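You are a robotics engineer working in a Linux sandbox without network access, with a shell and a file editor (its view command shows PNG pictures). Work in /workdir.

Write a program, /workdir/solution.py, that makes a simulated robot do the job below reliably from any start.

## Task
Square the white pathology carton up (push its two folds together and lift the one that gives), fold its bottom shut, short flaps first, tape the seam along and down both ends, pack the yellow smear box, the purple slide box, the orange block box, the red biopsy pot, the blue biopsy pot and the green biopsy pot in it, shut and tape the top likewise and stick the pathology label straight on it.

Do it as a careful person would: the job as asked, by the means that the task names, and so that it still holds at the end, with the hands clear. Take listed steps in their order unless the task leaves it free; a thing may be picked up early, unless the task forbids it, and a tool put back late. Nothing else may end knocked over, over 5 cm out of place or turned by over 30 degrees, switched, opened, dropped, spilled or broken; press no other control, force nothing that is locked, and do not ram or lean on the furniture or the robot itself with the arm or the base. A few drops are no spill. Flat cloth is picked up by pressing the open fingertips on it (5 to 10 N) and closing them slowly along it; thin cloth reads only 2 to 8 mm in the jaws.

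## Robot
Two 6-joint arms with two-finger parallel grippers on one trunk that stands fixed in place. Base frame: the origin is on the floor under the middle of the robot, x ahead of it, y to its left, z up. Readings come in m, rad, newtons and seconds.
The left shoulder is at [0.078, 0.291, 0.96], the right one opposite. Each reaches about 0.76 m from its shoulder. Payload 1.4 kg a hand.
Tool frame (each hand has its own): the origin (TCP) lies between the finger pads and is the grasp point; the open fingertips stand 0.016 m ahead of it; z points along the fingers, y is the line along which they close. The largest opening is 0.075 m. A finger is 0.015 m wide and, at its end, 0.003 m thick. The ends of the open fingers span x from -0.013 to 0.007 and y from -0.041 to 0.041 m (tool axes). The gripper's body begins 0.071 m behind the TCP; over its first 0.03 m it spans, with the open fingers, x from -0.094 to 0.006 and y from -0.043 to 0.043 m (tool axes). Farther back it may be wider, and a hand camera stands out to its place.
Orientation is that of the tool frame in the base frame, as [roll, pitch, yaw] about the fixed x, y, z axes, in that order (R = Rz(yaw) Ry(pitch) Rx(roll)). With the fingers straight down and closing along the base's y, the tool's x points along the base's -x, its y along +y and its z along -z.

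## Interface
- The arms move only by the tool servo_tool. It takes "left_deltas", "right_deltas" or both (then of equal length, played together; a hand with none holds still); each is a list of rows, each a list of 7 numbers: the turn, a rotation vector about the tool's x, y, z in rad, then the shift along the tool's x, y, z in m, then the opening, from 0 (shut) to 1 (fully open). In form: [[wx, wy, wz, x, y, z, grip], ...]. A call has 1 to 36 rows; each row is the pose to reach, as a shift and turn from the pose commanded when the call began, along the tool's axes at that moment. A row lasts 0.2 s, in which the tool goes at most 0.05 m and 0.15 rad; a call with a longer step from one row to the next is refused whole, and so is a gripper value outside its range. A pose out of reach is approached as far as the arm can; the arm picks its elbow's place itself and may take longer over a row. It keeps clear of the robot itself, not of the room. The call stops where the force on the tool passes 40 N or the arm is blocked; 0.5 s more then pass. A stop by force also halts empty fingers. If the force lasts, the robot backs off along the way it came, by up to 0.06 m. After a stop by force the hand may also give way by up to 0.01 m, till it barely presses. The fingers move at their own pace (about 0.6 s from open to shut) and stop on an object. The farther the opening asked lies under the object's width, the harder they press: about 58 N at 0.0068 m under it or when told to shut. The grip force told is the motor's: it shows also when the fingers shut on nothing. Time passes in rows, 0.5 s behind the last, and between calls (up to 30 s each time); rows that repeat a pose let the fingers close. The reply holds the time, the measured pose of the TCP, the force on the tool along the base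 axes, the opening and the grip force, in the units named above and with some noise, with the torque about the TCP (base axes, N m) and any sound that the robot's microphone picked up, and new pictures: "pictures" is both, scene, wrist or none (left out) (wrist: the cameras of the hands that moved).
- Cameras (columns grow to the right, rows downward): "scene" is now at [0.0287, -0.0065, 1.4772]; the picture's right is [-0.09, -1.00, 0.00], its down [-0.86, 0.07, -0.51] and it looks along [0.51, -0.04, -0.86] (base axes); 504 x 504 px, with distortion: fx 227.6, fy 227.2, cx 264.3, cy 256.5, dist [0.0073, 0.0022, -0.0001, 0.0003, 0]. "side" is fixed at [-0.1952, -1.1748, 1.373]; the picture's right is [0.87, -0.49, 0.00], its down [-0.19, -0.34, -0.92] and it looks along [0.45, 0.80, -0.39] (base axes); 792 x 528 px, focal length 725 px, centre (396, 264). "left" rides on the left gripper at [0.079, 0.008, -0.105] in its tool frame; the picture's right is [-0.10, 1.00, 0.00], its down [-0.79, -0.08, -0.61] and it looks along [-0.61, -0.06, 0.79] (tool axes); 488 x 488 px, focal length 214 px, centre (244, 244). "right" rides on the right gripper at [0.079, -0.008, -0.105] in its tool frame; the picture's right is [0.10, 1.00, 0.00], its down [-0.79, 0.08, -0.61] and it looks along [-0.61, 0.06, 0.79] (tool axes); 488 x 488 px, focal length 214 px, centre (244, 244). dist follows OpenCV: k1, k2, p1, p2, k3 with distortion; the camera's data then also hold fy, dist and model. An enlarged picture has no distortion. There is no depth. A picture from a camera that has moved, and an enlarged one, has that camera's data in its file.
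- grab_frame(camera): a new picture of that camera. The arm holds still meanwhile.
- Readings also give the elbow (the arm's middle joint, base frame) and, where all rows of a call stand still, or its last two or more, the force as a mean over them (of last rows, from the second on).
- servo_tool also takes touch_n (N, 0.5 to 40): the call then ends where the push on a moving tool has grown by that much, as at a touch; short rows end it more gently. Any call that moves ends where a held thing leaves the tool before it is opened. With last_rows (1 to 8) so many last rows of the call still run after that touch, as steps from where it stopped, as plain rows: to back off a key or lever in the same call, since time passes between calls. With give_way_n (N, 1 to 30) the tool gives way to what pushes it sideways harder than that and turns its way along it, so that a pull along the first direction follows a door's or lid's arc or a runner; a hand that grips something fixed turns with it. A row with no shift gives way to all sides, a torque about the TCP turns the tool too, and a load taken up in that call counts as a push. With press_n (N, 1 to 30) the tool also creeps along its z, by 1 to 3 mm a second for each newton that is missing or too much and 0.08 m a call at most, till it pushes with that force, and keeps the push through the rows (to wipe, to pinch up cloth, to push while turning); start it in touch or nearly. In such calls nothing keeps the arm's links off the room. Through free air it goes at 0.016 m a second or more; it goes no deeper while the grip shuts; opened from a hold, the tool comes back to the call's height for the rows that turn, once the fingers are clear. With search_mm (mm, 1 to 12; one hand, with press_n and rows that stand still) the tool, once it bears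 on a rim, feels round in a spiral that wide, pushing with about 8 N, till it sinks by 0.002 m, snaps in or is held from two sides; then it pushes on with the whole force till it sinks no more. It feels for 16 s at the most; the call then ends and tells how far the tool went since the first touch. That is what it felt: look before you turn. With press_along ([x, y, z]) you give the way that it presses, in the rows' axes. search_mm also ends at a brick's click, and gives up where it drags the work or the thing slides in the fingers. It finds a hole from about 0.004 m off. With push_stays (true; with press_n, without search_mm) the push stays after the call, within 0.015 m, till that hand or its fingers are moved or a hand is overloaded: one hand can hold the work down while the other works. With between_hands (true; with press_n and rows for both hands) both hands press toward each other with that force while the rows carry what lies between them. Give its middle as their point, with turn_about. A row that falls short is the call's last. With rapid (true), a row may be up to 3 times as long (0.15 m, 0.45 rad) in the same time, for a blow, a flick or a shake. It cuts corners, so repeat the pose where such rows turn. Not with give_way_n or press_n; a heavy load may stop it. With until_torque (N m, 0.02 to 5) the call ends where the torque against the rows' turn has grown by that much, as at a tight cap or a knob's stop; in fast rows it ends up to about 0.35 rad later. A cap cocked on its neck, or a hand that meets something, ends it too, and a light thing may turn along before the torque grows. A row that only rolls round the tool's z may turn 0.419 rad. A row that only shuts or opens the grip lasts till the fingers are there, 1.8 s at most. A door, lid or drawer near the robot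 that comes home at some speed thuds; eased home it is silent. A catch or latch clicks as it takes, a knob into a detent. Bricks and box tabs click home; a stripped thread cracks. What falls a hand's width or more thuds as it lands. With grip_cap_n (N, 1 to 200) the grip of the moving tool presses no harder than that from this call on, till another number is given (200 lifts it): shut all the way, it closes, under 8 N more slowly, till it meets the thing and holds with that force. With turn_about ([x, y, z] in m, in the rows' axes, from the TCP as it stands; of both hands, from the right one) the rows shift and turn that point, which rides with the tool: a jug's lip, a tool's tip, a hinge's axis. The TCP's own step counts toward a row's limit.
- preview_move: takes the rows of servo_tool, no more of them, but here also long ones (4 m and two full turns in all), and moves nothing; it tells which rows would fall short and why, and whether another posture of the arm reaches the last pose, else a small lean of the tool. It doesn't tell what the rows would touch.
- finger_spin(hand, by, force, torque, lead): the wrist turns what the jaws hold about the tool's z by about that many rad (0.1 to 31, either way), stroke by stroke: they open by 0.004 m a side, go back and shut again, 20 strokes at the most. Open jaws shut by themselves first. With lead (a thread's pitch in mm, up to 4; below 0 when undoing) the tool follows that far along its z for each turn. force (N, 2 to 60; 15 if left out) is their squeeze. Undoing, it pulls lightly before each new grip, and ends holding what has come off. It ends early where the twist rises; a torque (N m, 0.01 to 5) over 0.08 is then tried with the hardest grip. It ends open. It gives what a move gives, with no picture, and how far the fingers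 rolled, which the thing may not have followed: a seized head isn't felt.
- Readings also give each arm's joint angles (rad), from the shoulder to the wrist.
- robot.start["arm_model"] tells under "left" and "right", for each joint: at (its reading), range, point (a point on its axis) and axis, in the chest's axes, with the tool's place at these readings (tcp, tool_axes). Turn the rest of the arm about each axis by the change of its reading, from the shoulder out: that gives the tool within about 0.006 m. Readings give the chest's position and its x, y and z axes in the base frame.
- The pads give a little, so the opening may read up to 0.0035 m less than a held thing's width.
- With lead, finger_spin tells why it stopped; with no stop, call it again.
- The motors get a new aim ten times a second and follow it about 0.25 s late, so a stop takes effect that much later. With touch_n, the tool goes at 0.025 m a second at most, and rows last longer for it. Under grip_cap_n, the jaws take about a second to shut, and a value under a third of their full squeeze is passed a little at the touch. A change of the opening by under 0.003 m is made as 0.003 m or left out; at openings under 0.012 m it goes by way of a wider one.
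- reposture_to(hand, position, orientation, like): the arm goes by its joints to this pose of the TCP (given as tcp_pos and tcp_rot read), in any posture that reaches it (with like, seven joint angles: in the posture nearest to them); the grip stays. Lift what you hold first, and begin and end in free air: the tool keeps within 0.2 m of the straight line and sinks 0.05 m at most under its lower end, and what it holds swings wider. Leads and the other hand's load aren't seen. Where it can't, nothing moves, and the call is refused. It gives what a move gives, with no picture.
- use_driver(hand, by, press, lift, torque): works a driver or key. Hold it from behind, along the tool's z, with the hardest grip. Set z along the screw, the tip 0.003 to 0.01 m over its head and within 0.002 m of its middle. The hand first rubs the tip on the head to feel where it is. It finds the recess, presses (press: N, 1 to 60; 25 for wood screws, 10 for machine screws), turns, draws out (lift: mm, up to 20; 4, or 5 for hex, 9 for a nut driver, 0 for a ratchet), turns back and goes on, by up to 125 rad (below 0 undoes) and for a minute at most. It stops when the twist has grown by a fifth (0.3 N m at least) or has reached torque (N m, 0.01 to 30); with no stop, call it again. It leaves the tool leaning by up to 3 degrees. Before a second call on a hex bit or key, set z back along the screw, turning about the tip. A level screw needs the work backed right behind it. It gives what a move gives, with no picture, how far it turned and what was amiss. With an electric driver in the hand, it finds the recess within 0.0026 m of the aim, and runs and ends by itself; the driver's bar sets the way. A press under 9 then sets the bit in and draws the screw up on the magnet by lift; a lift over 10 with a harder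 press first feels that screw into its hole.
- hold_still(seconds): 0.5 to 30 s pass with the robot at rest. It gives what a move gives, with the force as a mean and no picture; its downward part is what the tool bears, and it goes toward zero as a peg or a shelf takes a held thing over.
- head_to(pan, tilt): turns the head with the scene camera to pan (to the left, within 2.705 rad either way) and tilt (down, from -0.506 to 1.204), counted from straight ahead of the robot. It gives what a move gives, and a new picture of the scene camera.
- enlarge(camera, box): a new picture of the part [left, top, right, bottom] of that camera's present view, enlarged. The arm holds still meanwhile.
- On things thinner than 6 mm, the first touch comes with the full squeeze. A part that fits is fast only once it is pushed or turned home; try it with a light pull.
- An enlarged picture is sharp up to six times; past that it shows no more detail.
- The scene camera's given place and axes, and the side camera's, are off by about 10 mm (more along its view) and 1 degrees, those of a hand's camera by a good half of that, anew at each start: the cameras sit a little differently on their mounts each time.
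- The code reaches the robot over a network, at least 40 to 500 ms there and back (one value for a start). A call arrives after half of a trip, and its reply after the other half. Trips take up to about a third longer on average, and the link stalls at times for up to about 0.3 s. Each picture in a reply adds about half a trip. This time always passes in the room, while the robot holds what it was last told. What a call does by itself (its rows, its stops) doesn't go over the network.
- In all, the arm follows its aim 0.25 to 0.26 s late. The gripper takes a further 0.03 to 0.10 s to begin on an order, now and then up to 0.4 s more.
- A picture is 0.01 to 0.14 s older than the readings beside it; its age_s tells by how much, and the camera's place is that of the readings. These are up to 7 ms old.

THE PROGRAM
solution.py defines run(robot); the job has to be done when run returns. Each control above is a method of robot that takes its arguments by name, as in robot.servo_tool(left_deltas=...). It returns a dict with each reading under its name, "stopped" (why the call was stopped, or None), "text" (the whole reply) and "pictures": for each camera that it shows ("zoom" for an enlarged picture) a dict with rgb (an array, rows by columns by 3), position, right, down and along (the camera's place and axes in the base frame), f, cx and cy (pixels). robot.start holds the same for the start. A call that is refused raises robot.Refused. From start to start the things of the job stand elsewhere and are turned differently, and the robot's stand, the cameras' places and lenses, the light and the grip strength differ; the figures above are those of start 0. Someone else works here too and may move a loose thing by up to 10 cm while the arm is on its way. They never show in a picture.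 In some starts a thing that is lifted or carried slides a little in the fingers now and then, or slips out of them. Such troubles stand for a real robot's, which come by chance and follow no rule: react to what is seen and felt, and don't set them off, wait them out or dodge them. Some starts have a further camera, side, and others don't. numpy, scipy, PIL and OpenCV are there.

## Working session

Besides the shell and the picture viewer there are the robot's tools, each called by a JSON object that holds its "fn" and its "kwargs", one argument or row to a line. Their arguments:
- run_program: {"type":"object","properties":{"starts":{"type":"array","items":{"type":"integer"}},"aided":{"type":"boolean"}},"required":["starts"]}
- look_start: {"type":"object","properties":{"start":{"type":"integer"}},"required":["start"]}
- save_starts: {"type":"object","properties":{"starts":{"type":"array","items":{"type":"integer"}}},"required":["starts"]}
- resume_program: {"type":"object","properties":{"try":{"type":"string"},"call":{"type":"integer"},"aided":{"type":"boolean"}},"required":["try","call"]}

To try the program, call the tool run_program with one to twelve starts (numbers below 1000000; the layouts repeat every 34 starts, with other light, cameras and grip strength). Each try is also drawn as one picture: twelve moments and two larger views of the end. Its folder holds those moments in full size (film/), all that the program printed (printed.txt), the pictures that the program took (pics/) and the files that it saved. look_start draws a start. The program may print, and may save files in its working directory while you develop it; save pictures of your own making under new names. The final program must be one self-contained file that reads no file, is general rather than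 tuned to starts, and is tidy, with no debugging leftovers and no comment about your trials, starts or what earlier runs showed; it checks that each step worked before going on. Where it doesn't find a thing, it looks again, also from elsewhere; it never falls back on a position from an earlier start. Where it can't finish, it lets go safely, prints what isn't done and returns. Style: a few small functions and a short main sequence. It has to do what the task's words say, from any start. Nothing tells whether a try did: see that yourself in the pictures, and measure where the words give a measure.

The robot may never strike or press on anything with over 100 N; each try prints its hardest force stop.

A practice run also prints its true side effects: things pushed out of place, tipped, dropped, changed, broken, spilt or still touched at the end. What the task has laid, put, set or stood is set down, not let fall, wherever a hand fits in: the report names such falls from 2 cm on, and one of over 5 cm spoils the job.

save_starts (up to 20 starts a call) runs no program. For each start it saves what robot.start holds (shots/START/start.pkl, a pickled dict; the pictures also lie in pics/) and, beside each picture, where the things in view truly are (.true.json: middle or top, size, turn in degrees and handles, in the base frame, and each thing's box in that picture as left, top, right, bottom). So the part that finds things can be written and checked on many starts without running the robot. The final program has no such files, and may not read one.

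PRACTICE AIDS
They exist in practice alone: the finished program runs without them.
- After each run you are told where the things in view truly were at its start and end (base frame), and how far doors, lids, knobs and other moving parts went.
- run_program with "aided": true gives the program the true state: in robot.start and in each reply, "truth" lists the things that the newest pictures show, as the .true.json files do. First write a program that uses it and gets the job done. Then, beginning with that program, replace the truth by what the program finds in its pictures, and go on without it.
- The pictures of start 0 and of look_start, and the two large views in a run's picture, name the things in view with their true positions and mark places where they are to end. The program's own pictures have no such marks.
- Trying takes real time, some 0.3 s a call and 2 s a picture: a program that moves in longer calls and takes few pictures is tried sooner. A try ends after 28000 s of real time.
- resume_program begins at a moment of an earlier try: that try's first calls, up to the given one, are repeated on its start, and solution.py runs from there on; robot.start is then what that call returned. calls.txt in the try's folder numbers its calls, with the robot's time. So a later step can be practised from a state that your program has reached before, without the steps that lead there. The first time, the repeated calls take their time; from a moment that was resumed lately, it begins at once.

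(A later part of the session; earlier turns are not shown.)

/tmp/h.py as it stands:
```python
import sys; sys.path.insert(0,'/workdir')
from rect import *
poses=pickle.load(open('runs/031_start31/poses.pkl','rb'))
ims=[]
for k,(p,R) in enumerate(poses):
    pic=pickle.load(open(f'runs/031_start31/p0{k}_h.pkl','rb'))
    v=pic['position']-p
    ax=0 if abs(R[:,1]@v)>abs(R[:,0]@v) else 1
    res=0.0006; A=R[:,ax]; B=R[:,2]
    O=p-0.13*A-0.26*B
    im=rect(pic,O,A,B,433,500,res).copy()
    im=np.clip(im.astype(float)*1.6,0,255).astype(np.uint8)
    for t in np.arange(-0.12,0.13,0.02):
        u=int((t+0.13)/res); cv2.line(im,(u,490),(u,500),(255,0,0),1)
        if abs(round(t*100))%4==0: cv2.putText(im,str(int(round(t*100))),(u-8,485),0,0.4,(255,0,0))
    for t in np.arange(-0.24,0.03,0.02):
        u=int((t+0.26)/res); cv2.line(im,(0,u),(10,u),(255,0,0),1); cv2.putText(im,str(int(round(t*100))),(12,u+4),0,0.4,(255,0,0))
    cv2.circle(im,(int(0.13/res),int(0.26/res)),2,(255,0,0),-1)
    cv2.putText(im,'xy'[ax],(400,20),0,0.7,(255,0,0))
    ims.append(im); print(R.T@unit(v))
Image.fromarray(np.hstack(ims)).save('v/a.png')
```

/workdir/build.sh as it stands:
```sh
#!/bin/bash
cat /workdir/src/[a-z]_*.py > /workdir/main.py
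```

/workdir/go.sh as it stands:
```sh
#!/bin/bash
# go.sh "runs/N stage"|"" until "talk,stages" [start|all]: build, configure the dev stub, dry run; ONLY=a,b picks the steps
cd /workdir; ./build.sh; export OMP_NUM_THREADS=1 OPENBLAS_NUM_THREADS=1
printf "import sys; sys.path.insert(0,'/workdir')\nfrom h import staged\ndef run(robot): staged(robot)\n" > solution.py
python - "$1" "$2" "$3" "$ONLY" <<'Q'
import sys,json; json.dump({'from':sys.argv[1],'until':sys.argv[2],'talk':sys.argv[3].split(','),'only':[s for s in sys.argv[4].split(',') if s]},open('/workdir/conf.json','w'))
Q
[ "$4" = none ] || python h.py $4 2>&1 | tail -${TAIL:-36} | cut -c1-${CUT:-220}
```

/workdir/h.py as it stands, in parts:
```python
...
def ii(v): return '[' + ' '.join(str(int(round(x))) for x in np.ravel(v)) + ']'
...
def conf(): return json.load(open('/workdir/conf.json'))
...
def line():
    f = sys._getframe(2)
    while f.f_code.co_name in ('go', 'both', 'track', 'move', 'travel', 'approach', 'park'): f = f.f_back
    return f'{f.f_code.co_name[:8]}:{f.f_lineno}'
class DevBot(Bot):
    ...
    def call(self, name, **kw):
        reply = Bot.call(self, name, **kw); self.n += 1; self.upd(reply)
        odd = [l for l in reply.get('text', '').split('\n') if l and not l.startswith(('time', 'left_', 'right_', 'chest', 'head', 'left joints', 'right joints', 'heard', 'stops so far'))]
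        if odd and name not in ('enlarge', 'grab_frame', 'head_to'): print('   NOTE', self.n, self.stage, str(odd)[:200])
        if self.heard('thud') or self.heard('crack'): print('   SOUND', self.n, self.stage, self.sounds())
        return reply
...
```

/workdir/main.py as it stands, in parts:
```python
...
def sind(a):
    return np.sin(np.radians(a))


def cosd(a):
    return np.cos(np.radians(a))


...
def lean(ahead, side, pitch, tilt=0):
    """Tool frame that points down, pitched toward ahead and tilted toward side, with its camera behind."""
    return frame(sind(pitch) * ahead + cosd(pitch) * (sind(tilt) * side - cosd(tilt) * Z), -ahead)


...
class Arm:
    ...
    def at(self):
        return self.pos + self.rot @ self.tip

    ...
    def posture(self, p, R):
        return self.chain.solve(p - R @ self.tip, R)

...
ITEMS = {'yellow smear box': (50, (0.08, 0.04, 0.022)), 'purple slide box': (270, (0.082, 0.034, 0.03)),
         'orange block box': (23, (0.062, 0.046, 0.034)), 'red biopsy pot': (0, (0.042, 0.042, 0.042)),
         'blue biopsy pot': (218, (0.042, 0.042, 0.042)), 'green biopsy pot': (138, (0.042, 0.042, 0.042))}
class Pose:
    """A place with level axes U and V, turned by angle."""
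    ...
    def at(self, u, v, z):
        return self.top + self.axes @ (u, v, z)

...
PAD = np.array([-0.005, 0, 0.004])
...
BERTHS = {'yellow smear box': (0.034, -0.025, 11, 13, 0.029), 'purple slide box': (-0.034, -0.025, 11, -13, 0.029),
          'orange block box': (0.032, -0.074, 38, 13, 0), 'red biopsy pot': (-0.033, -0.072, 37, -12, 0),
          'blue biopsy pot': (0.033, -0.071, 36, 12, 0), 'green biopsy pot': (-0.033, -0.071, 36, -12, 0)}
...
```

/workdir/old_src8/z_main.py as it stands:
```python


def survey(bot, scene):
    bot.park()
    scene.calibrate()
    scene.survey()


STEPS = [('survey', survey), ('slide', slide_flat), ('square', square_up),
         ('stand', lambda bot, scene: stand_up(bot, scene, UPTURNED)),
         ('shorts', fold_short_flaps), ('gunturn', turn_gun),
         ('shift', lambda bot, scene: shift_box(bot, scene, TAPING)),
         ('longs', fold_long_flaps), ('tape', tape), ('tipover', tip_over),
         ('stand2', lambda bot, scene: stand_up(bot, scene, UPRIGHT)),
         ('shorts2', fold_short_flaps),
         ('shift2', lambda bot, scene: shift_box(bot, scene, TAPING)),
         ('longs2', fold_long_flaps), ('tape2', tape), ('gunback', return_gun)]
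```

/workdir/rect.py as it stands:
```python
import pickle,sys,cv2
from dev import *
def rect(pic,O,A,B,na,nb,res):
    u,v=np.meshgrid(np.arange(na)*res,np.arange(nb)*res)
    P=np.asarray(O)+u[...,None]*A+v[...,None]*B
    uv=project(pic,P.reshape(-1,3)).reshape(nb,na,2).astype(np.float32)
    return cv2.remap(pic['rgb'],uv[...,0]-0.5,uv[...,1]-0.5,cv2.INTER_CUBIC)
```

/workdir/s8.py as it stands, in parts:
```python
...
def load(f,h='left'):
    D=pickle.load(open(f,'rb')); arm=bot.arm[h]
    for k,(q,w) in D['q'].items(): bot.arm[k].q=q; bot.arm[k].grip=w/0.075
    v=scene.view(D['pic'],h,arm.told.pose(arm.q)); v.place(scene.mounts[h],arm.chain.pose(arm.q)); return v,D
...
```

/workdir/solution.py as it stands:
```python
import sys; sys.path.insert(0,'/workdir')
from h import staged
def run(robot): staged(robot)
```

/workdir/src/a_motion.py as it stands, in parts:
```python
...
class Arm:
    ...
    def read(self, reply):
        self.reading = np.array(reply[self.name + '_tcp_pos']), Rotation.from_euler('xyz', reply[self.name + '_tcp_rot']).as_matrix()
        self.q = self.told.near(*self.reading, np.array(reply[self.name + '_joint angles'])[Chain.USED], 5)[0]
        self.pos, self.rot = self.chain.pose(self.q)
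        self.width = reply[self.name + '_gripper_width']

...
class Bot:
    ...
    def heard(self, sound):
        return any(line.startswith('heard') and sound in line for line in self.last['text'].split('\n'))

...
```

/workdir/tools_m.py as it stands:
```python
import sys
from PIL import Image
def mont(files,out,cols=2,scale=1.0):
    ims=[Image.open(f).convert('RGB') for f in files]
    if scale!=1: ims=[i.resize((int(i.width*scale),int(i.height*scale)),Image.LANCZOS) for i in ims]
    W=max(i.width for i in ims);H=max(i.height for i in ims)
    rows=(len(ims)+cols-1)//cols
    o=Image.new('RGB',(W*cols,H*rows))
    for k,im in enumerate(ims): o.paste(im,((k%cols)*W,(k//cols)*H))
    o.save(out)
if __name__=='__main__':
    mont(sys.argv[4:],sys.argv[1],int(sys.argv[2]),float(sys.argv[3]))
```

```bash
cd /workdir; cat src/c_job.py; cat src/z_main.py
```

```text
# ---------------------------------------------------------------- the carton

TIP = np.array([-0.0035, 0, 0.016])
FOLDING, TAPING = Pose((0.425, 0), 20, 0), Pose((0.508, -0.016), 55, 0)


def approach(bot, find, poses, close_up=lambda: None, known=None):
    """Bring hands to the poses (p, R, grip) that belong to a thing, and look again from there until it stays where it is."""
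    thing, before = known or find(), None
    for _ in range(5):
        for h, pose in poses(thing).items():
            bot.travel(h, *pose[:3])
        if before is not None and thing.off(before) < 0.025:
            bot.settle(*poses(thing), tries=3)
            return thing
        before, thing = thing, close_up() or find()
    raise Trouble('a thing does not stay in its place')


def slide_flat(bot, scene):
    """Press on the flat carton with both hands and slide it to where they can get at its folds."""
    goal = scene.spot(Pose((0.42, 0), 5, TABLE), 0.11, 0.2, 25)

    def pressing(flat, share=0, z=0.05, force=0):
        swing = np.clip(goal.angle - flat.angle, -45, 45)
        line = Pose(flat.top + share * (goal.top - flat.top), swing * (share - 0.5), TABLE)
        return {h: (line.at(0, 0.1 * s, z), lean(line.U, -s * line.V, 25, 20), 0, -force * Z) for h, s in ENDS}

    for _ in range(4):
        if scene.find_flat().off(goal) < 0.03:
            return
        bot.use(TIP)
        flat = approach(bot, scene.find_flat, pressing)
        bot.both([pressing(flat, 0, 0.009), pressing(flat, 0, 0.009, 6)], speed=0.04)
        bot.both([pressing(flat, share, 0.009, 6) for share in (0.3, 0.7, 1.03)], speed=0.05)
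        bot.both([pressing(flat, 1, 0.009), pressing(flat, 1)], speed=0.08)
        scene.expect_box(Pose(goal.top, flat.angle + np.clip(goal.angle - flat.angle, -45, 45), TABLE))


def square_up(bot, scene):
    """Push the two folds together, lift the right one and fold it past square, as it springs back."""
    left, right = bot.arm['left'], bot.arm['right']

    def at_folds(flat, z=0.05):
        R = lean(flat.U, flat.V, 20)
        return {'left': (flat.at(0, 0.195, z + 0.003), turn(-np.radians(38) * flat.U) @ R, 0),
                'right': (flat.at(0, -0.193, z), turn(np.radians(16) * flat.U) @ R, 1)}

    left.tip, right.tip = np.array([0.002, -0.003, 0.016]), np.array([0.002, -0.0375, 0.016])
    flat = approach(bot, scene.find_flat, at_folds)
    X = -flat.V
    bot.both([at_folds(flat, 0.02)])
    bot.settle()
    bot.move({h: [pose, (None, None, None, -3 * Z)] for h, pose in at_folds(flat, 0).items()}, speed=0.03)
    pl, pr = np.r_[left.goal[:2], left.at[2]], np.r_[right.goal[:2], right.at[2] + 0.008]
    bot.go('right', pr, push=NO_PUSH, speed=0.03)
    bot.settle('right', within=0.0007, tries=3)
    bot.move({'left': [(pl + 0.008 * X,)], 'right': [(pr - 0.018 * X,)]}, speed=0.01)
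    bot.move({'left': [(None, None, None, 4 * X - 2 * Z)], 'right': [(None, None, None, -4 * X)]}, speed=0.03)
    pr, span = right.at.copy(), np.linalg.norm(right.at - left.at)
    for force in range(8, 33, 4):
        up = min(0.025, (force - 4) * 0.003)
        along = force * (X + up / 0.37 * Z)
        bot.move({'left': [(None, None, None, along - 2 * Z)], 'right': [(pr + up * Z, None, None, -along)]}, speed=0.03)
        dev('say', 'squeeze', force, span, span - np.linalg.norm(right.at - left.at), right.at[2] - pr[2])
        if span - np.linalg.norm(right.at - left.at) > 0.012:
            break

    def fold(a, along, down):
        return pr + 0.15 * ((cosd(a) - 1) * X + sind(a) * Z) - 0.012 * Z, None, None, -along * X - down * Z

    bot.move({'left': [(None, None, None, 4 * X - 3 * Z)], 'right': [fold(20, 4, 0)]}, speed=0.03)
    bot.move({'left': [(None, None, None, 2 * X - 3 * Z)], 'right': [fold(a, 2, max(0, a - 55) / 5) for a in range(20, 96, 5)]}, speed=0.06)
    bot.go('right', *fold(98, 0.5, 10))
    dev('square')
    bot.move({'left': [(None, None, None, NO_PUSH), (left.goal - 0.03 * X + 0.03 * Z,), (left.goal - 0.17 * X + 0.13 * Z,)]})
    bot.move({'right': [fold(a, 0, 10) for a in range(100, 121, 5)]}, speed=0.06)
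    dev('120')
    bot.move({'right': [fold(a, 0, 8) for a in range(125, 141, 5)]}, speed=0.06, rest=30)
    dev('overfolded')
    bot.move({'right': [fold(a, 0, 2) for a in range(140, 84, -5)]}, speed=0.08)
    dev('back')
    bot.move({'right': [(fold(a, 0, 0)[0] + way, None, None, NO_PUSH) for a, way in ((85, 0.005 * Z), (75, 0.012 * Z), (85, 0.05 * (X + Z)))]}, speed=0.05)
    dev('left')
    scene.expect_box(flat.moved(0, 0.075).raised(LYING))
    bot.park()


def stand_up(bot, scene, rim):
    """Pinch the upper flap at the lying carton's near end, and stand the carton with that end up."""
    arm, h = bot.arm['right'], 'right'
    box = scene.spot(FOLDING.raised(rim), 0.0765, 0.1115)

    def across(U, pitch):
        return frame(sind(pitch) * U - cosd(pitch) * Z, np.cross(U, Z))

    def at_flap(tube, back=0.05, down=0.025):
        R = across(tube.U, 55)
        return {h: (tube.at(-0.0505 - back, 0, -down) - 0.056 * R[:, 2], R, 1)}

    def tilted(a, up):
        tall = rim - TABLE + 0.068
        p = box.at(0.153 * cosd(a) - tall * sind(a) - 0.0765, 0, TABLE - rim + tall * cosd(a) + 0.153 * sind(a) + up)
        return p, across(box.U, 25 - 0.25 * a)

    arm.tip = np.zeros(3)
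    tube = approach(bot, scene.find_box, at_flap)
    bot.both([at_flap(tube, 0), at_flap(tube, 0, 0)], speed=0.06)
    bot.go(h, grip=0, rest=7, grip_cap_n=20)
    bot.move({h: [(arm.goal + 0.11 * Z,), tilted(20, 0.03)]}, speed=0.12)
    dev('carried')
    bot.move({h: [tilted(20, -0.002)]}, speed=0.04)
    bot.go(h, grip=0.4, rest=2, grip_cap_n=200)
    bot.move({h: [tilted(a, -0.005) for a in (15, 8, 0)]}, speed=0.06)
    bot.go(h, arm.goal - 0.06 * arm.R[:, 2], grip=0.6)
    scene.expect_box(box)
    bot.park()


def on_flap(hinge, inward, R, a, force, grip=0, radius=0.057):
    """The fingertip's waypoint for pressing a flap to a degrees from upright."""
    along, out = sind(a) * inward + cosd(a) * Z, sind(a) * Z - cosd(a) * inward
    gap = 0.002 + 0.0095 * abs(R[:, 0] @ out) + 0.003 * abs(R[:, 1] @ out)
    return hinge + radius * along + gap * out, R, grip, -force * out


def plough(bot, scene, h, side):
    """Push a short flap in, with the other hand behind the carton."""
    other = HANDS[h == 'left']

    def ready(box):
        n = -side * box.V
        R = lean(-n, box.U, 53, 15) if other == 'left' else lean(-n, box.U, 35, 20) @ yawed(180)
        return {other: (box.at(0, -0.149 * side, -0.04), R, 1),
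                h: (box.at(0.012, 0.1865 * side, 0.035), lean(n, box.U, 2.5 * side - 7.5, 25), 0)}

    bot.use(TIP)
    box = approach(bot, scene.find_box, ready)
    U, n, R = box.U, -side * box.V, bot.arm[h].R
    hinge, stop = box.at(0.012, 0.1115 * side, 0), box.at(0, -0.119 * side, -0.04)
    bot.go(other, stop, speed=0.1)
    bot.settle()
    way = [(hinge - 0.045 * n + 0.033 * Z,), (hinge - 0.015 * n + 0.033 * Z, R, 0, 2.5 * n - 3 * Z), (hinge + 0.02 * n + 0.033 * Z,)]
    way += [on_flap(hinge, n, R, 60, 4.5)] + [on_flap(hinge, n, lean(n, U, 0, 20), a, 4.5) for a in (75, 90)]
    bot.move({h: way, other: [(stop, None, 1, -f * n) for f in (0, 2, 2, 1.5, 0.5, 0)]}, speed=0.04)
    dev('ploughed')
    bot.move({h: [on_flap(hinge, n, lean(n, U, 0, 20), a, 0) for a in (70, 50)] + [(hinge + 0.11 * Z - 0.03 * n, lean(n, U, 20, 30))],
              other: [(stop,), (stop,), (stop + 0.04 * n + 0.03 * Z,)]}, speed=0.1)
    scene.expect_flap(LEFT if side > 0 else RIGHT, 45)


def fold_short_flaps(bot, scene):
    """Plough each short flap in, then fold both far past square, as they spring back."""
    def pressed(box, a, force, up=0):
        pitch = np.interp(a, [110, 135, 160], [38, 32, 19])
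        return {h: on_flap(box.at(0.012, 0.1115 * s, up), -s * box.V, lean(-s * box.V, box.U, pitch, 17), a, force, radius=0.06) for h, s in ENDS}

    for h, side in ENDS[::-1]:
        plough(bot, scene, h, side)
    bot.use(TIP)
    box = approach(bot, scene.find_box, lambda box: pressed(box, 30, 0, 0.03))
    bot.both([pressed(box, 45, 0), pressed(box, 70, 4)] + [pressed(box, a, a / 24) for a in (90, 105, 120, 135)], speed=0.05, rest=2)
    dev('overfolded')
    bot.both([pressed(box, a, 0) for a in (110, 90, 75)] + [pressed(box, 75, 0, 0.085)], speed=0.1)
    for flap in (LEFT, RIGHT):
        scene.expect_flap(flap, 80)
    bot.park()


def pinched(box, side, a, back=0, down=0):
    """The left hand's waypoint for holding a long flap by its left end, folded to a degrees."""
    along = cosd(a) * Z - side * sind(a) * box.U
    R = turn(np.radians(10) * (a / 84) ** 3 * box.U) @ frame(-cosd(27) * box.V - sind(27) * along, -along)
    return box.at(0.0765 * side, 0.086, 0) + 0.045 * along - back * R[:, 2], R, None, -down * Z


def pinch(bot, scene, h, pose):
    """Close a hand's fingertips on a flap; pose gives the waypoint for a carton and a distance back along the fingers."""
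    bot.arm[h].tip = TIP
    box = approach(bot, scene.find_box, lambda box: {h: (*pose(box, 0.06)[:2], 0.5)})
    bot.move({h: [pose(box, 0)]}, speed=0.08)
    bot.go(h, grip=0, rest=6, grip_cap_n=30)
    return box


def let_go(bot, h):
    arm = bot.arm[h]
    bot.go(h, grip=0.4, rest=3, grip_cap_n=200)
    bot.go(h, arm.goal - 0.06 * arm.R[:, 2])


def shift_box(bot, scene, place, h='left'):
    """Pinch a long flap and slide the carton to a new place."""
    end = dict(ENDS)[h]

    def held(box, back=0):
        R = frame(-end * cosd(48) * box.V - sind(48) * Z, -Z)
        return box.at(0.0765 * end, 0.045 * end, 0.048) - back * R[:, 2], R

    bot.park(HANDS[h == 'left'])
    box = pinch(bot, scene, h, held)
    goal = scene.spot(place.raised(box.top[2]), 0.0765, 0.1115)
    bot.move({h: [held(Pose(values, values[2], box.top[2])) for values in np.linspace(box.values, goal.values, 7)[1:]]}, speed=0.06, spin=0.35)
    scene.expect_box(goal, 0, scene.flaps)
    let_go(bot, h)


def fold_long_flaps(bot, scene):
    """Fold each long flap with a pinch; for the first, the right fingers keep the short flaps out of its way."""
    for side in (1, -1):
        bot.park('right')
        box = pinch(bot, scene, 'left', lambda box, back: pinched(box, side, 0, back))
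        if side == 1:
            bot.arm['right'].tip = TIP
            bot.travel('right', box.at(-0.012, 0, 0.1), lean(box.U, box.V, 36), 1)
            bot.go('right', box.at(-0.012, 0, 0.035))
            bot.settle('right')
            bot.go('right', box.at(-0.012, 0, -0.018), speed=0.05)
        bot.move({'left': [pinched(box, side, a, 0, 4) for a in (15, 30, 45)]}, speed=0.05, spin=0.4)
        if side == 1:
            bot.move({'right': [(box.at(-0.015, 0, 0.1),), (box.at(-0.06, -0.06, 0.13),)]})
        bot.move({'left': [pinched(box, side, a, 0, 6) for a in (60, 72, 84)]}, spin=0.4, rest=40)
        dev('84')
        bot.move({'left': [pinched(box, side, a) for a in (65, 45)]}, spin=0.4)
        let_go(bot, 'left')
        scene.expect_flap(FAR if side > 0 else NEAR, 43)
        dev('rest.')


def hold_shut(bot, scene):
    """Press both long flaps shut with the open left fingers, one on each."""
    arm = bot.arm['left']

    def over(box, z, grip=1, force=0, share=1):
        middle = 0.038 * (sind(scene.flaps[NEAR]) - sind(scene.flaps[FAR]))
        return box.at(share * middle, 0.06, z), lean(-box.V, box.U, 38), grip, -force * Z

    arm.tip = TIP
    for _ in range(3):
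        box = approach(bot, lambda: scene.find_box(FAR, NEAR), lambda box: {'left': over(box, 0.08)})
        bot.move({'left': [over(box, 0.066)]}, speed=0.04)
        bot.settle('left', within=0.001)
        bot.move({'left': [over(box, 0.04), over(box, 0.025, 0.9, 6, 0.5), over(box, 0.01, 0.7, 18, 0)]}, speed=0.04, rest=3)
        scene.expect_box(box, 0, [90] * 4)
        dev('held')
        box = scene.find_box(FAR, NEAR)
        if min(scene.flaps[[FAR, NEAR]]) > 75:
            return box
        bot.move({'left': [(None, None, None, NO_PUSH), (arm.goal + 0.1 * Z,)]}, speed=0.06)
        scene.expect_box(box, 0, [43, 88] * 2)
    raise Trouble('the long flaps do not shut')


def tip_over(bot, scene):
    """Lift the carton by the near top corners of its ends, between two finger pads, and let it down on its far side."""
    tube = scene.spot(Pose((0.4865, 0), 8, LYING), 0.15, 0.113)
    edge = tube.moved(-0.1265, 0).raised(TABLE)

    def held(p, angle, share, gap=0, force=5):
        U, V, _ = yawed(angle).T
        pitches, tilt = 15 + (1 - share) * np.array([25, 42]), 25 + 7 * share
        return {h: (p + s * (0.113 + gap) * V, frame(cosd(tilt) * (sind(a) * U - cosd(a) * Z) - s * sind(tilt) * V, -cosd(a) * U - sind(a) * Z),
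                    1, -s * force * V) for (h, s), a in zip(ENDS, pitches)}

    def corner(a):
        return edge.at(0.213 * sind(a - 40), 0, 0.213 * cosd(a - 40))

    bot.park()
    for h, s in ENDS:
        bot.arm[h].tip = np.array([-0.003, s * 0.0375, 0.016])
    box = approach(bot, scene.find_box, lambda box: held(box.at(-0.075, 0, -0.002), box.angle, 0, 0.018))
    start = box.at(-0.061, 0, -0.015)
    bot.both([held(start, box.angle, 0, 0.012, 0)], speed=0.06)
    bot.settle()
    bot.both([held(start, box.angle, 0, -0.003, 0), held(start, box.angle, 0)], speed=0.03)
    dev('squeezed')
    lift = [held(np.r_[(start + (corner(54) - start) * t)[:2], corner(min(54 * t, 40))[2] + 0.012], box.angle + (edge.angle - box.angle) * t, t)
            for t in np.linspace(0, 1, 7)[1:]]
    bot.both(lift, speed=0.05)
    dev('hanging')
    bot.both([held(corner(a), edge.angle, 1) for a in range(54, 91, 9)], speed=0.05)
    dev('tipped')
    bot.both([held(corner(90) + up * Z, edge.angle, share, gap, 0) for up, share, gap in ((0, 1, 0), (0, 1, 0.02), (0.06, 0.6, 0.04))], speed=0.08)
    scene.expect_box(tube)
    bot.park()


def survey(bot, scene):
    bot.park()
    scene.calibrate()
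    scene.survey()
    for h in HANDS:
        scene.calibrate_hand(h)


STEPS = [('survey', survey), ('slide', slide_flat), ('square', square_up),
         ('stand', lambda bot, scene: stand_up(bot, scene, UPTURNED)),
         ('shorts', fold_short_flaps), ('gunturn', turn_gun),
         ('shift', lambda bot, scene: shift_box(bot, scene, TAPING)),
         ('longs', fold_long_flaps), ('tape', tape), ('tipover', tip_over),
         ('stand2', lambda bot, scene: stand_up(bot, scene, UPRIGHT)),
         ('pack', pack), ('shorts2', fold_short_flaps),
         ('shift2', lambda bot, scene: shift_box(bot, scene, TAPING)),
         ('longs2', fold_long_flaps), ('tape2', tape), ('gunback', return_gun)]
```

```bash
cd /workdir; python tools_m.py v/a.png 2 1.3 runs/095_start31/film/11_878s.png runs/095_start31/p004_low.png runs/095_start31/p005_packed.png runs/095_start31/p009_fit_close.png
cat > t19.py <<'E'
import h, main as m, pickle, numpy as np
from main import *
bot, scene = pickle.load(open('runs/092_start31/ck_stand2.pkl','rb'))
arm = bot.arm['left']; arm.tip = PAD
box = Pose((0.425,0.016),20,scene.box.top[2])
for name,(u,v,pitch,tilt,_) in BERTHS.items():
    _,width,height = ITEMS[name][1]
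    low = (height - 0.004) * cosd(tilt) + width / 2 * sind(abs(tilt))
    steps = [(0, -0.065, 0.24, 38, 0), (0, -0.065, 0.15, 38, 0), (0, min(v, -0.055), 0.09, max(pitch, 30), 0),
                 (0.6 * u, min(v, -0.034), low + 0.025, max(pitch, 16), 0.7 * tilt), (u, v, low, pitch, tilt)]
    print(name)
    for u_,v_,z,p,t in steps:
        q = arm.posture(box.at(u_,v_,z-0.096), lean(-box.V,box.U,p,t))
        print(None if q is None else np.round(q,2))
print(arm.chain.low, arm.chain.high)
E
python t19.py
```

```text
yellow smear box
[ 0.66  0.59  1.11  0.86  1.23 -0.48]
[ 0.66  0.61  1.42  0.51  1.23 -0.48]
[ 0.68  0.74  1.4   0.53  1.3  -0.5 ]
[ 0.71  0.89  1.29  0.64  1.56 -0.55]
[ 0.71  0.97  1.25  0.64  1.67 -0.56]
purple slide box
[ 0.66  0.59  1.11  0.86  1.23 -0.48]
[ 0.66  0.61  1.42  0.51  1.23 -0.48]
[ 0.68  0.74  1.4   0.53  1.3  -0.5 ]
[ 0.69  0.95  1.13  0.89  1.29 -0.51]
[ 0.7   1.05  1.05  0.98  1.28 -0.52]
orange block box
[ 0.66  0.59  1.11  0.86  1.23 -0.48]
[ 0.66  0.61  1.42  0.51  1.23 -0.48]
[ 0.67  0.72  1.5   0.33  1.23 -0.47]
[ 0.68  0.76  1.58  0.14  1.35 -0.54]
[ 0.68  0.82  1.61  0.03  1.39 -0.58]
red biopsy pot
[ 0.66  0.59  1.11  0.86  1.23 -0.48]
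[ 0.66  0.61  1.42  0.51  1.23 -0.48]
[ 0.67  0.72  1.48  0.36  1.24 -0.47]
[ 0.67  0.78  1.48  0.36  1.13 -0.41]
[ 0.67  0.83  1.51  0.3   1.09 -0.38]
blue biopsy pot
[ 0.66  0.59  1.11  0.86  1.23 -0.48]
[ 0.66  0.61  1.42  0.51  1.23 -0.48]
[ 0.67  0.73  1.47  0.38  1.25 -0.48]
[ 0.68  0.76  1.54  0.22  1.36 -0.54]
[ 0.67  0.81  1.56  0.12  1.4  -0.58]
green biopsy pot
[ 0.66  0.59  1.11  0.86  1.23 -0.48]
[ 0.66  0.61  1.42  0.51  1.23 -0.48]
[ 0.67  0.73  1.47  0.38  1.25 -0.48]
[ 0.67  0.79  1.46  0.39  1.14 -0.42]
[ 0.67  0.84  1.49  0.33  1.1  -0.38]
[-2.583 -1.536  0.035 -1.536  0.035 -2.059] [3.019 2.059 3.054 1.536 3.107 2.059]
```

View /workdir/v/a.png

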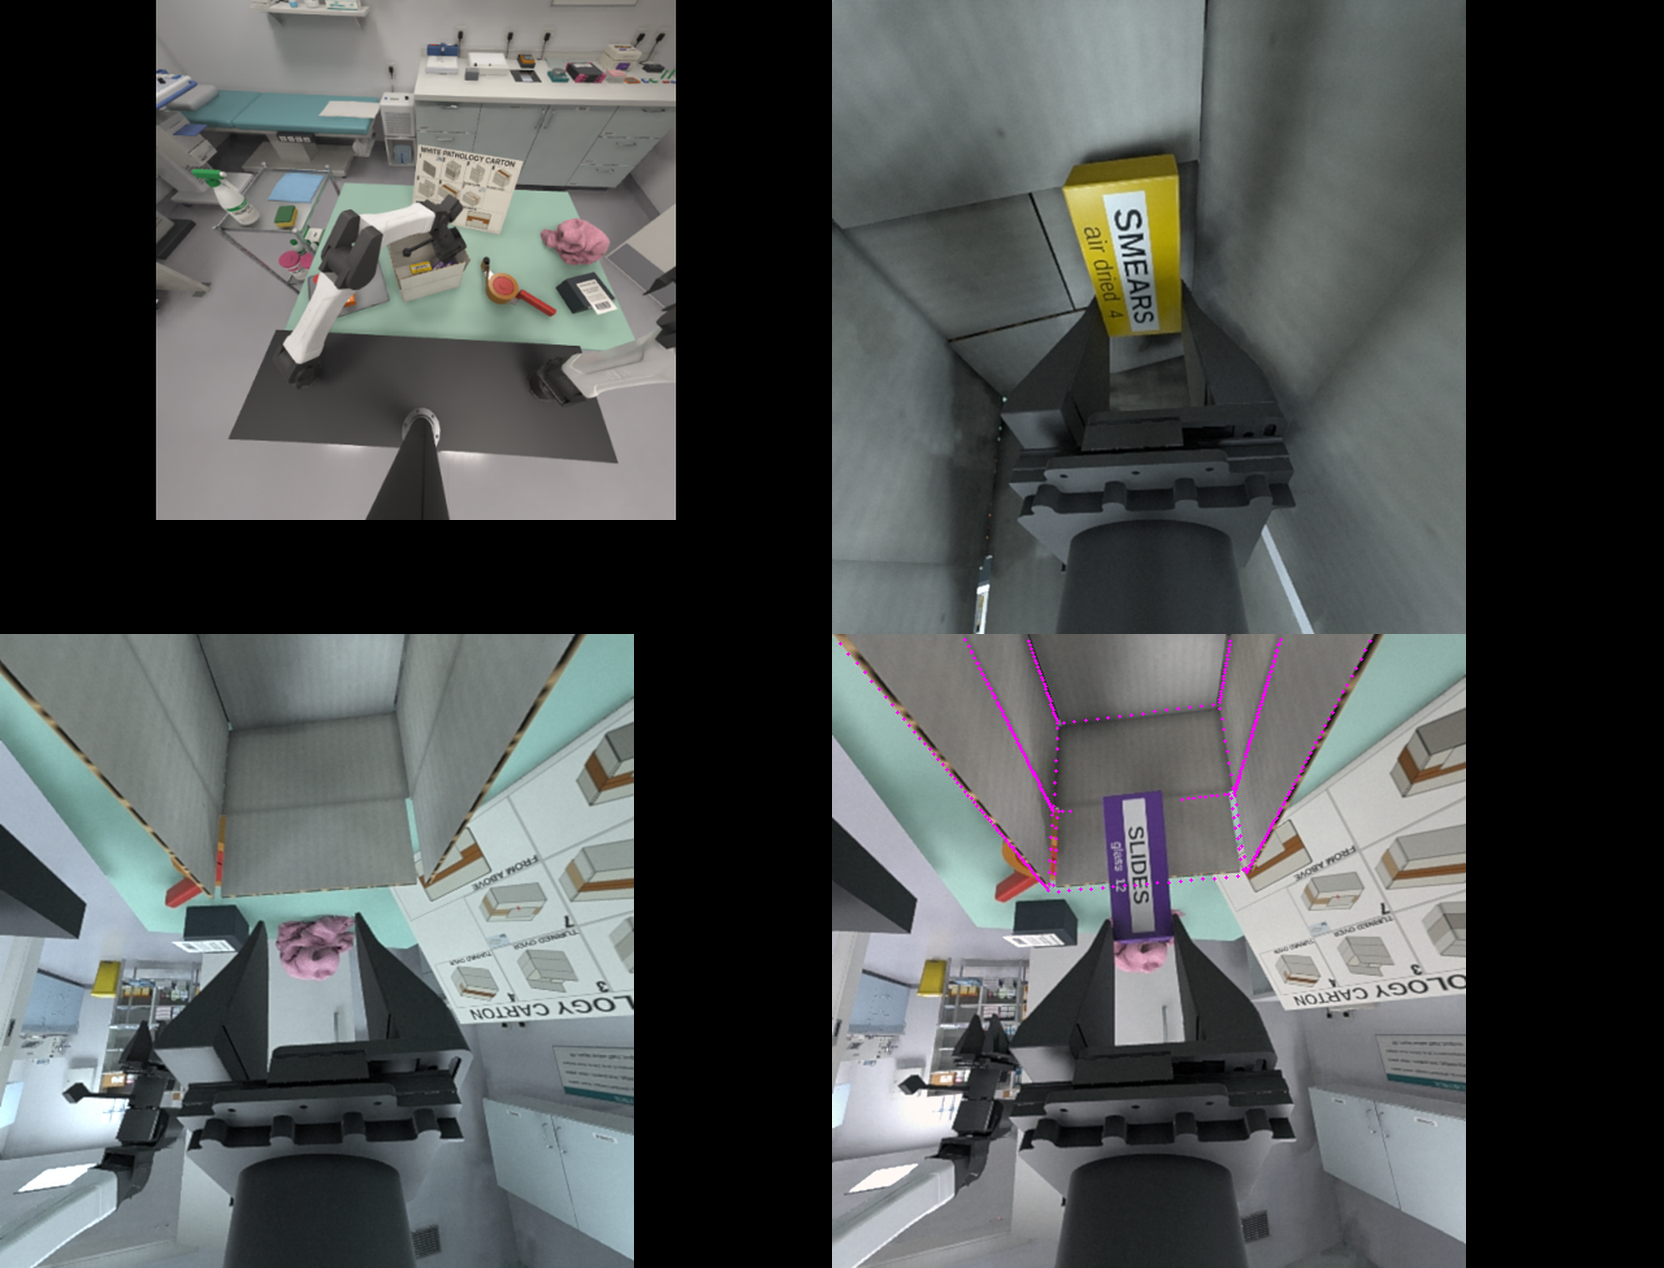

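```bash
cd /workdir; python - <<'E'
import re
s=open('h.py').read()
s=s.replace("""        if self.heard('thud')""","""        if name == 'servo_tool' and not self.fake and 'trace' in conf()['talk'] and self.stage in conf()['talk']:
            print('   T', self.n, line(), *[h[0] + ii((a.at - a.goal) * 1000) + 'q' + ii((a.q - a.wanted) * 100) + 'a' + ii((a.asked - a.wanted) * 100) for h, a in self.arm.items() if h + '_deltas' in kw])
        if self.heard('thud')""")
s=s.replace("('go', 'both', 'track', 'move', 'travel', 'approach', 'park'): f","('go', 'both', 'track', 'move', 'travel', 'approach', 'park', 'play'): f")
open('h.py','w').write(s)
E
sed -n 436,467p runs/095_start31/calls.txt | tr '\n' ';'; ./go.sh "runs/092_start31 stand2" pack "pack,trace" 31
```

```text
436 794.8 s servo_tool;437 795.1 s grab_frame;438 797.5 s servo_tool;439 798.9 s servo_tool;440 800.0 s servo_tool;441 801.2 s servo_tool;442 803.2 s servo_tool;443 804.4 s servo_tool;444 805.6 s servo_tool;445 809.8 s servo_tool;446 810.1 s enlarge;447 811.8 s servo_tool;448 813.0 s head_to;449 813.5 s enlarge;450 818.5 s servo_tool;451 818.8 s grab_frame;452 821.1 s servo_tool;453 822.2 s servo_tool;454 823.5 s servo_tool;455 826.4 s servo_tool;456 827.6 s servo_tool;457 829.5 s servo_tool;458 830.7 s servo_tool;459 832.5 s servo_tool;460 832.8 s grab_frame;461 834.8 s servo_tool;462 838.6 s servo_tool;463 838.9 s grab_frame;464 840.4 s servo_tool;465 844.1 s servo_tool;466 844.4 s grab_frame;467 846.8 s servo_tool;== pack lgap=0.014@take_ite:1464 lslack=0.514@take_ite:1466 detour=1.7@put_item:1485 rgap=0.078@pinch:1175 rslack=0.485@let_go:1183 10.9s
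```

{"fn": "resume_program", "kwargs": {
  "try": "runs/092_start31",
  "call": 435,
  "aided": true
}}

```text
start 31: the program ran to its end; ended at 1151 s after 204 calls; force stops 0; side effects: none; picture: runs/096_start31/film.png
truly, at the start (base frame, m): white pathology carton middle [0.418, -0.034, 0.742], turned -77.0 degrees; yellow smear box middle [0.347, 0.215, 0.755], turned 24.0 degrees; white pathology carton inside top [0.375, -0.044, 0.818], turned -77.0 degrees; purple slide box middle [0.283, 0.373, 0.759], turned 25.0 degrees; orange block box middle [0.315, 0.294, 0.761], turned 18.0 degrees; red biopsy pot middle [0.371, 0.408, 0.765], turned 22.0 degrees; blue biopsy pot middle [0.403, 0.33, 0.765], turned 22.0 degrees; green biopsy pot middle [0.435, 0.251, 0.765], turned 22.0 degrees; pathology label middle [0.34, -0.571, 0.815], turned -72.0 degrees; specimen tray middle [0.352, 0.309, 0.746], turned 22.0 degrees; white pathology carton left bottom flap middle [0.328, -0.019, 0.748], turned to 0.0 degrees (shut 90.0, open 0.0); white pathology carton front bottom flap middle [0.332, -0.054, 0.742], turned to 0.0 degrees (shut 90.0, open 0.0); white pathology carton left wall middle [0.41, 0.0, 0.748], turned to 2.0 degrees (shut 90.0, open 0.0); white pathology carton back bottom flap middle [0.366, -0.2, 0.751], turned to 0.0 degrees (shut 90.0, open 0.0); white pathology carton back wall middle [0.453, -0.18, 0.751], turned to 178.0 degrees (shut 90.0, open 0.0); white pathology carton left top flap middle [0.493, 0.02, 0.748], turned to 0.0 degrees (shut 90.0, open 0.0)
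truly, at the end (base frame, m): white pathology carton middle [0.365, 0.01, 0.792], turned 101.0 degrees; yellow smear box middle [0.407, 0.015, 0.757], turned 101.0 degrees; purple slide box middle [0.48, 0.029, 0.761], turned 104.0 degrees; orange block box middle [0.395, 0.095, 0.764], turned 100.0 degrees; red biopsy pot middle [0.461, 0.094, 0.768], turned 123.0 degrees; blue biopsy pot middle [0.491, -0.036, 0.768], turned -75.0 degrees; green biopsy pot middle [0.436, -0.04, 0.768], turned -65.0 degrees; pathology label middle [0.34, -0.571, 0.815], turned -72.0 degrees; label feeder middle [0.365, -0.564, 0.777], turned -72.0 degrees; specimen tray middle [0.352, 0.309, 0.746], turned 22.0 degrees; red tape gun middle [0.36, -0.304, 0.769], turned 55.0 degrees; disinfectant spray trigger middle [0.63, 0.73, 0.979], turned to -0.0 degrees (shut 0.0, open 22.0); pink patient top middle [0.607, -0.603, 0.784], its own corners (two of the hem, then the upper outer ends) [[0.616, -0.697, 0.744], [0.588, -0.593, 0.742], [0.736, -0.684, 0.752], [0.548, -0.672, 0.741]], the middle of its top edge [0.64, -0.493, 0.744], 12% lying open; sponge middle [0.64, 0.62, 0.82]; disinfectant spray middle [0.63, 0.767, 0.917], turned 0.0 degrees
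truly, parts that move: white pathology carton left bottom flap turns from 90 (shut) to 0 (open) degrees: 0 at the start, 0 to 89.9 on the way, 89.8 at the end; white pathology carton front bottom flap turns from 90 (shut) to 0 (open) degrees: 0 at the start, 0 to 90.2 on the way, 90.1 at the end; white pathology carton left wall turns from 90 (shut) to 0 (open) degrees: 2 at the start, 2 to 88.8 on the way, 88.8 at the end; white pathology carton back bottom flap turns from 90 (shut) to 0 (open) degrees: 0 at the start, 0 to 90.2 on the way, 90.1 at the end; white pathology carton back wall turns from 90 (shut) to 0 (open) degrees: 178 at the start, 91.2 to 178 on the way, 91.2 at the end; white pathology carton left top flap turns from 90 (shut) to 0 (open) degrees: 0 at the start, -5.1 to 0 on the way, -1.3 at the end; disinfectant spray trigger turns from 0 (shut) to 22 (open) degrees: -0 at the start, -0 to -0 on the way, -0 at the end; white pathology carton front top flap turns from 90 (shut) to 0 (open) degrees: -0.4 at the start, -1.3 to -0.4 on the way, -0.9 at the end
 1 0 -1]a[-1 1 -2 2 -2 -2]
   T 599 settle:321 l[0 1 -1]q[0 0 0 1 -1 0]a[-1 -2 1 -2 -2 2]
   T 600 put_item:1487 l[3 4 2]q[-1 0 0 1 0 1]a[1 1 1 -2 2 2]
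   T 601 settle:321 l[2 1 0]q[0 0 0 -1 1 -1]a[1 1 1 -2 2 -2]
   T 602 put_item:1487 l[1 0 -1]q[0 1 -1 1 0 0]a[1 1 1 -2 2 -2]
   T 603 put_item:1489 l[1 -1 4]q[0 0 -1 1 0 0]a[-1 1 1 -2 2 -2]
   33 low l[1 -1 4]   T 605 put_item:1494 l[1 0 2]q[0 0 0 0 0 -1]a[-1 2 2 -2 2 -2]
   T 606 put_item:1495 l[0 -2 -12]q[0 1 2 -2 0 -2]a[-1 2 -2 2 -2 -2]
   34 packed l[0 -2 -12]   yellow[-34 -7 10]t3 purple[42 -7 14]t3 orange[-30 74 17]t0 red[34 61 21]t0 blue[26 -71 21]t0
   T 608 settle:321 l[-1 -2 -3]q[0 1 -1 1 0 2]a[-1 -2 -2 2 -2 2]
   T 609 take_ite:1462 l[-10 -2 7]q[1 -5 2 5 1 2]a[-1 1 2 -2 -2 -2]
   fit 35 close 0.96/47 [432 257 -9 -6] 
   T 611 settle:321 l[0 -1 0]q[0 0 1 -1 0 1]a[-1 1 -2 -2 -2 -2]
   T 612 take_ite:1462 l[3 -1 2]q[0 0 0 -1 0 0]a[-1 2 2 -2 -2 -2]
   T 613 settle:321 l[2 0 1]q[0 0 0 -1 0 0]a[-1 2 2 2 -2 -2]
   T 614 settle:321 l[1 -2 -1]q[0 1 0 -1 0 0]a[1 2 2 2 -2 -2]
   T 615 settle:321 l[0 1 -2]q[0 1 0 0 0 0]a[-1 -2 2 2 -2 -2]
   T 616 take_ite:1464 l[-4 1 -1]q[0 0 1 1 0 0]a[-1 2 2 -2 -2 -2]
   T 617 settle:321 l[1 -2 0]q[0 0 0 0 0 0]a[1 2 -2 -2 -2 -2]
   T 618 settle:321 l[2 1 1]q[0 0 0 0 0 0]a[-1 -2 2 -2 -2 -2]
   T 619 take_ite:1466 l[2 1 0]q[0 0 0 -1 0 0]a[-1 -2 2 -2 -2 -2]
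   36 gripped r[5 -2 4]   T 621 take_ite:1471 l[6 0 5]q[0 -1 -1 -1 0 0]a[-1 -2 -2 2 -2 -2]
   T 624 put_item:1485 l[0 -1 2]q[0 -1 0 -1 1 1]a[1 1 1 -2 -2 -2]
   fit 38 close 0.93/445 [444 26 12 -2] 
   T 626 put_item:1485 l[1 0 3]q[0 -1 0 -1 1 0]a[-1 1 -2 2 -2 -2]
   T 627 settle:321 l[1 1 0]q[0 0 0 0 0 0]a[-1 1 -2 2 -2 -2]
   T 628 put_item:1487 l[5 4 2]q[-1 0 -1 1 1 0]a[1 1 1 -2 2 2]
   T 629 settle:321 l[-1 -2 0]q[0 0 0 0 -1 0]a[1 1 1 -2 -2 2]
   T 630 put_item:1487 l[9 -7 15]q[0 -2 -1 -3 0 0]a[-1 1 -2 2 -2 2]
   T 631 settle:321 l[-8 6 -15]q[0 2 1 1 0 0]a[-1 1 1 2 2 2]
   T 632 put_item:1489 l[-4 2 -1]q[0 0 1 1 -1 0]a[1 1 1 -2 -2 2]
   39 low l[-4 2 -1]   T 634 put_item:1494 l[-7 2 -8]q[0 1 1 0 -1 0]a[1 2 2 -2 -2 2]
   T 635 put_item:1495 l[-3 0 -25]q[0 6 -3 4 -1 -1]a[-1 2 -2 2 -2 -2]
   40 packed l[-3 0 -25]   yellow[-34 -5 10]t3 purple[40 -5 14]t3 orange[-30 76 18]t0 red[35 62 22]t0 blue[38 -71 22]t0 green[-16 -64 22]t0
   T 637 settle:321 l[-1 2 -1]q[0 0 0 1 1 1]a[-1 -2 2 -2 2 2]
   T 638 pack:1511 l[90 -41 0]q[25 9 -10 -2 -7 -11]a[-1 -2 2 2 2 2]
   T 639 pack:1511 l[-3 1 0]q[-1 0 0 1 0 0]a[-1 -2 2 2 2 2]
== pack 639
```

```bash
cd /workdir; grep -n -E "put_item|settle|low|packed" runs/096_start31/printed.txt | sed -e 's/a\[[^]]*\]//' | awk '{printf "%s;", $0} END {print ""}' | sed -e 's/[0-9]*:   T /\n/g' -e 's/put_item/P/g' -e 's/settle:321/s/g' | tr '\n' ' ' | cut -c1-5200
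```

```text
 439 s l[1 2 1]q[0 0 0 0 1 1]; 440 s l[0 -1 0]q[0 0 0 -1 0 0]; 442 s l[-3 2 1]q[0 0 0 1 0 0]; 443 s l[-3 0 1]q[0 0 0 2 0 0]; 449 P:1485 l[-3 -3 -12]q[1 0 4 -3 1 0]; 451 P:1485 l[-1 -3 1]q[1 -2 4 -5 0 0]; 452 s l[0 -1 2]q[0 0 0 0 0 0]; 453 s l[-1 0 1]q[0 0 -1 1 0 0]; 454 P:1487 l[-1 5 -1]q[0 0 0 2 1 0]; 455 s l[3 -1 2]q[0 0 -1 0 -1 0]; 456 P:1487 l[3 -2 1]q[0 0 0 -1 0 0]; 457 s l[1 1 0]q[0 0 0 0 0 0]; 458 P:1489 l[-1 1 1]q[0 0 0 1 0 0];21:   4 low l[-1 1 1]   T 460 P:1494 l[-1 1 1]q[0 0 0 1 0 0]; 461 P:1495 l[-1 -3 -13]q[0 3 0 0 -1 0];23:   5 packed l[-1 -3 -13]   yellow[37 3 10]t3; 463 s l[1 2 0]q[0 0 0 1 1 0]; 467 s l[1 1 1]q[0 -1 0 0 0 0]; 468 s l[1 0 1]q[0 0 0 0 1 0]; 469 s l[0 0 -1]q[0 0 0 0 0 0]; 471 s l[2 2 1]q[0 0 0 0 1 0]; 472 s l[-1 -1 -1]q[0 0 1 0 -1 0]; 478 P:1485 l[-1 4 -2]q[-1 0 1 1 0 0]; 480 P:1485 l[-1 5 0]q[0 -1 2 0 0 0]; 481 s l[0 -2 2]q[0 0 -1 0 -1 0]; 482 s l[0 0 -3]q[0 0 1 -1 0 0]; 483 s l[0 1 -3]q[0 0 1 0 0 0]; 484 P:1487 l[2 0 2]q[0 1 -2 2 0 -1]; 485 s l[1 -1 -3]q[0 1 0 -1 0 0]; 486 P:1487 l[4 -5 0]q[0 0 1 -3 -1 0]; 487 s l[0 1 2]q[0 0 -1 1 1 0]; 488 P:1489 l[-2 1 4]q[0 -2 1 0 0 0];47:   10 low l[-2 1 4]   T 490 P:1494 l[-3 0 5]q[0 -2 1 1 0 0]; 491 P:1495 l[-2 -2 -13]q[1 3 0 0 0 1];49:   11 packed l[-2 -2 -13]   yellow[40 1 10]t3 purple[-36 6 14]t3; 493 s l[-2 -1 0]q[0 0 -1 1 0 0]; 497 s l[0 2 0]q[0 0 0 0 1 0]; 498 s l[0 -1 -1]q[0 0 0 0 -1 -1]; 499 s l[0 1 -1]q[0 1 0 0 1 0]; 501 s l[1 -2 0]q[0 0 0 0 0 0]; 502 s l[-1 1 -1]q[0 0 0 0 0 -1]; 508 P:1485 l[1 2 3]q[0 0 -2 2 1 0]; 510 P:1485 l[0 1 3]q[0 -1 0 0 0 0]; 511 s l[1 0 0]q[0 0 0 0 1 0]; 512 P:1487 l[1 2 1]q[0 0 0 0 1 0]; 513 s l[-1 0 -1]q[0 0 0 0 0 0]; 514 P:1487 l[1 1 0]q[0 0 -1 2 -1 0]; 515 P:1489 l[2 -2 5]q[0 0 -2 2 -1 1];70:   16 low l[2 -2 5]   T 517 P:1494 l[3 -1 3]q[0 0 -1 0 0 0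]; 518 P:1495 l[0 -2 -18]q[0 3 2 -2 -1 -2];72:   17 packed l[0 -2 -18]   yellow[39 0 10]t3 purple[-37 5 14]t3 orange[24 -80 17]t0; 520 s l[0 2 6]q[0 -1 -1 2 1 2]; 524 s l[-1 0 0]q[0 -1 0 0 1 0]; 526 s l[0 0 0]q[0 0 0 0 0 1]; 532 P:1485 l[-4 -1 -7]q[1 2 -1 2 0 0]; 534 P:1485 l[1 -1 4]q[0 0 -2 1 0 0]; 535 s l[-2 0 -2]q[0 0 1 0 0 1]; 536 s l[2 3 -2]q[0 0 0 0 2 0]; 537 s l[1 -2 0]q[0 0 0 -1 -1 -1]; 538 P:1487 l[2 -1 7]q[0 -1 0 0 -1 0]; 539 s l[3 0 1]q[0 0 0 -1 0 0]; 540 P:1487 l[4 0 2]q[0 0 0 -1 0 -1]; 541 s l[-2 -3 2]q[0 0 0 0 -1 1]; 542 P:1489 l[-2 0 0]q[0 0 0 1 -1 0];93:   22 low l[-2 0 0]   T 544 P:1494 l[-3 -1 0]q[0 0 0 0 -2 0]; 545 P:1495 l[0 -2 -15]q[0 4 -1 0 -2 0];95:   23 packed l[0 -2 -15]   yellow[35 4 10]t3 purple[-41 9 14]t3 orange[31 -77 17]t0 red[-34 -64 21]t0; 549 s l[1 1 2]q[0 0 -1 0 1 0]; 554 s l[-1 0 1]q[0 -1 1 0 0 -1]; 555 s l[1 1 2]q[0 -1 0 -1 0 0]; 556 s l[-1 -2 2]q[0 -1 0 -1 -1 0]; 569 s r[1 -1 -1]q[0 0 0 0 0 -1]; 570 s r[-1 0 -1]q[0 0 0 0 0 1]; 571 s r[1 -1 0]q[0 0 0 0 0 -1]; 583 s l[0 1 0]q[0 0 0 0 1 0]; 584 s l[0 -1 0]q[0 0 0 0 -1 0]; 585 s l[0 0 0]q[0 0 0 0 0 0]; 587 s l[1 -2 1]q[0 0 0 -1 -1 -1]; 588 s l[0 2 0]q[0 0 0 -1 1 0]; 594 P:1485 l[-3 -4 -1]q[1 0 1 -1 0 1]; 596 P:1485 l[1 -1 1]q[0 0 0 -1 0 1]; 597 s l[1 -1 1]q[0 0 0 0 0 0]; 598 s l[-1 1 -2]q[0 0 0 1 0 -1]; 599 s l[0 1 -1]q[0 0 0 1 -1 0]; 600 P:1487 l[3 4 2]q[-1 0 0 1 0 1]; 601 s l[2 1 0]q[0 0 0 -1 1 -1]; 602 P:1487 l[1 0 -1]q[0 1 -1 1 0 0]; 603 P:1489 l[1 -1 4]q[0 0 -1 1 0 0];142:   33 low l[1 -1 4]   T 605 P:1494 l[1 0 2]q[0 0 0 0 0 -1]; 606 P:1495 l[0 -2 -12]q[0 1 2 -2 0 -2];144:   34 packed l[0 -2 -12]   yellow[-34 -7 10]t3 purple[42 -7 14]t3 orange[-30 74 17]t0 red[34 61 21]t0 blue[26 -71 21]t0; 608 s l[-1 -2 -3]q[0 1 -1 1 0 2]; 611 s l[0 -1 0]q[0 0 1 -1 0 1]; 613 s l[2 0 1]q[0 0 0 -1 0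 0]; 614 s l[1 -2 -1]q[0 1 0 -1 0 0]; 615 s l[0 1 -2]q[0 1 0 0 0 0]; 617 s l[1 -2 0]q[0 0 0 0 0 0]; 618 s l[2 1 1]q[0 0 0 0 0 0]; 624 P:1485 l[0 -1 2]q[0 -1 0 -1 1 1]; 626 P:1485 l[1 0 3]q[0 -1 0 -1 1 0]; 627 s l[1 1 0]q[0 0 0 0 0 0]; 628 P:1487 l[5 4 2]q[-1 0 -1 1 1 0]; 629 s l[-1 -2 0]q[0 0 0 0 -1 0]; 630 P:1487 l[9 -7 15]q[0 -2 -1 -3 0 0]; 631 s l[-8 6 -15]q[0 2 1 1 0 0]; 632 P:1489 l[-4 2 -1]q[0 0 1 1 -1 0];167:   39 low l[-4 2 -1]   T 634 P:1494 l[-7 2 -8]q[0 1 1 0 -1 0]; 635 P:1495 l[-3 0 -25]q[0 6 -3 4 -1 -1];169:   40 packed l[-3 0 -25]   yellow[-34 -5 10]t3 purple[40 -5 14]t3 orange[-30 76 18]t0 red[35 62 22]t0 blue[38 -71 22]t0 green[-16 -64 22]t0; 637 s l[-1 2 -1]q[0 0 0 1 1 1]; 
```

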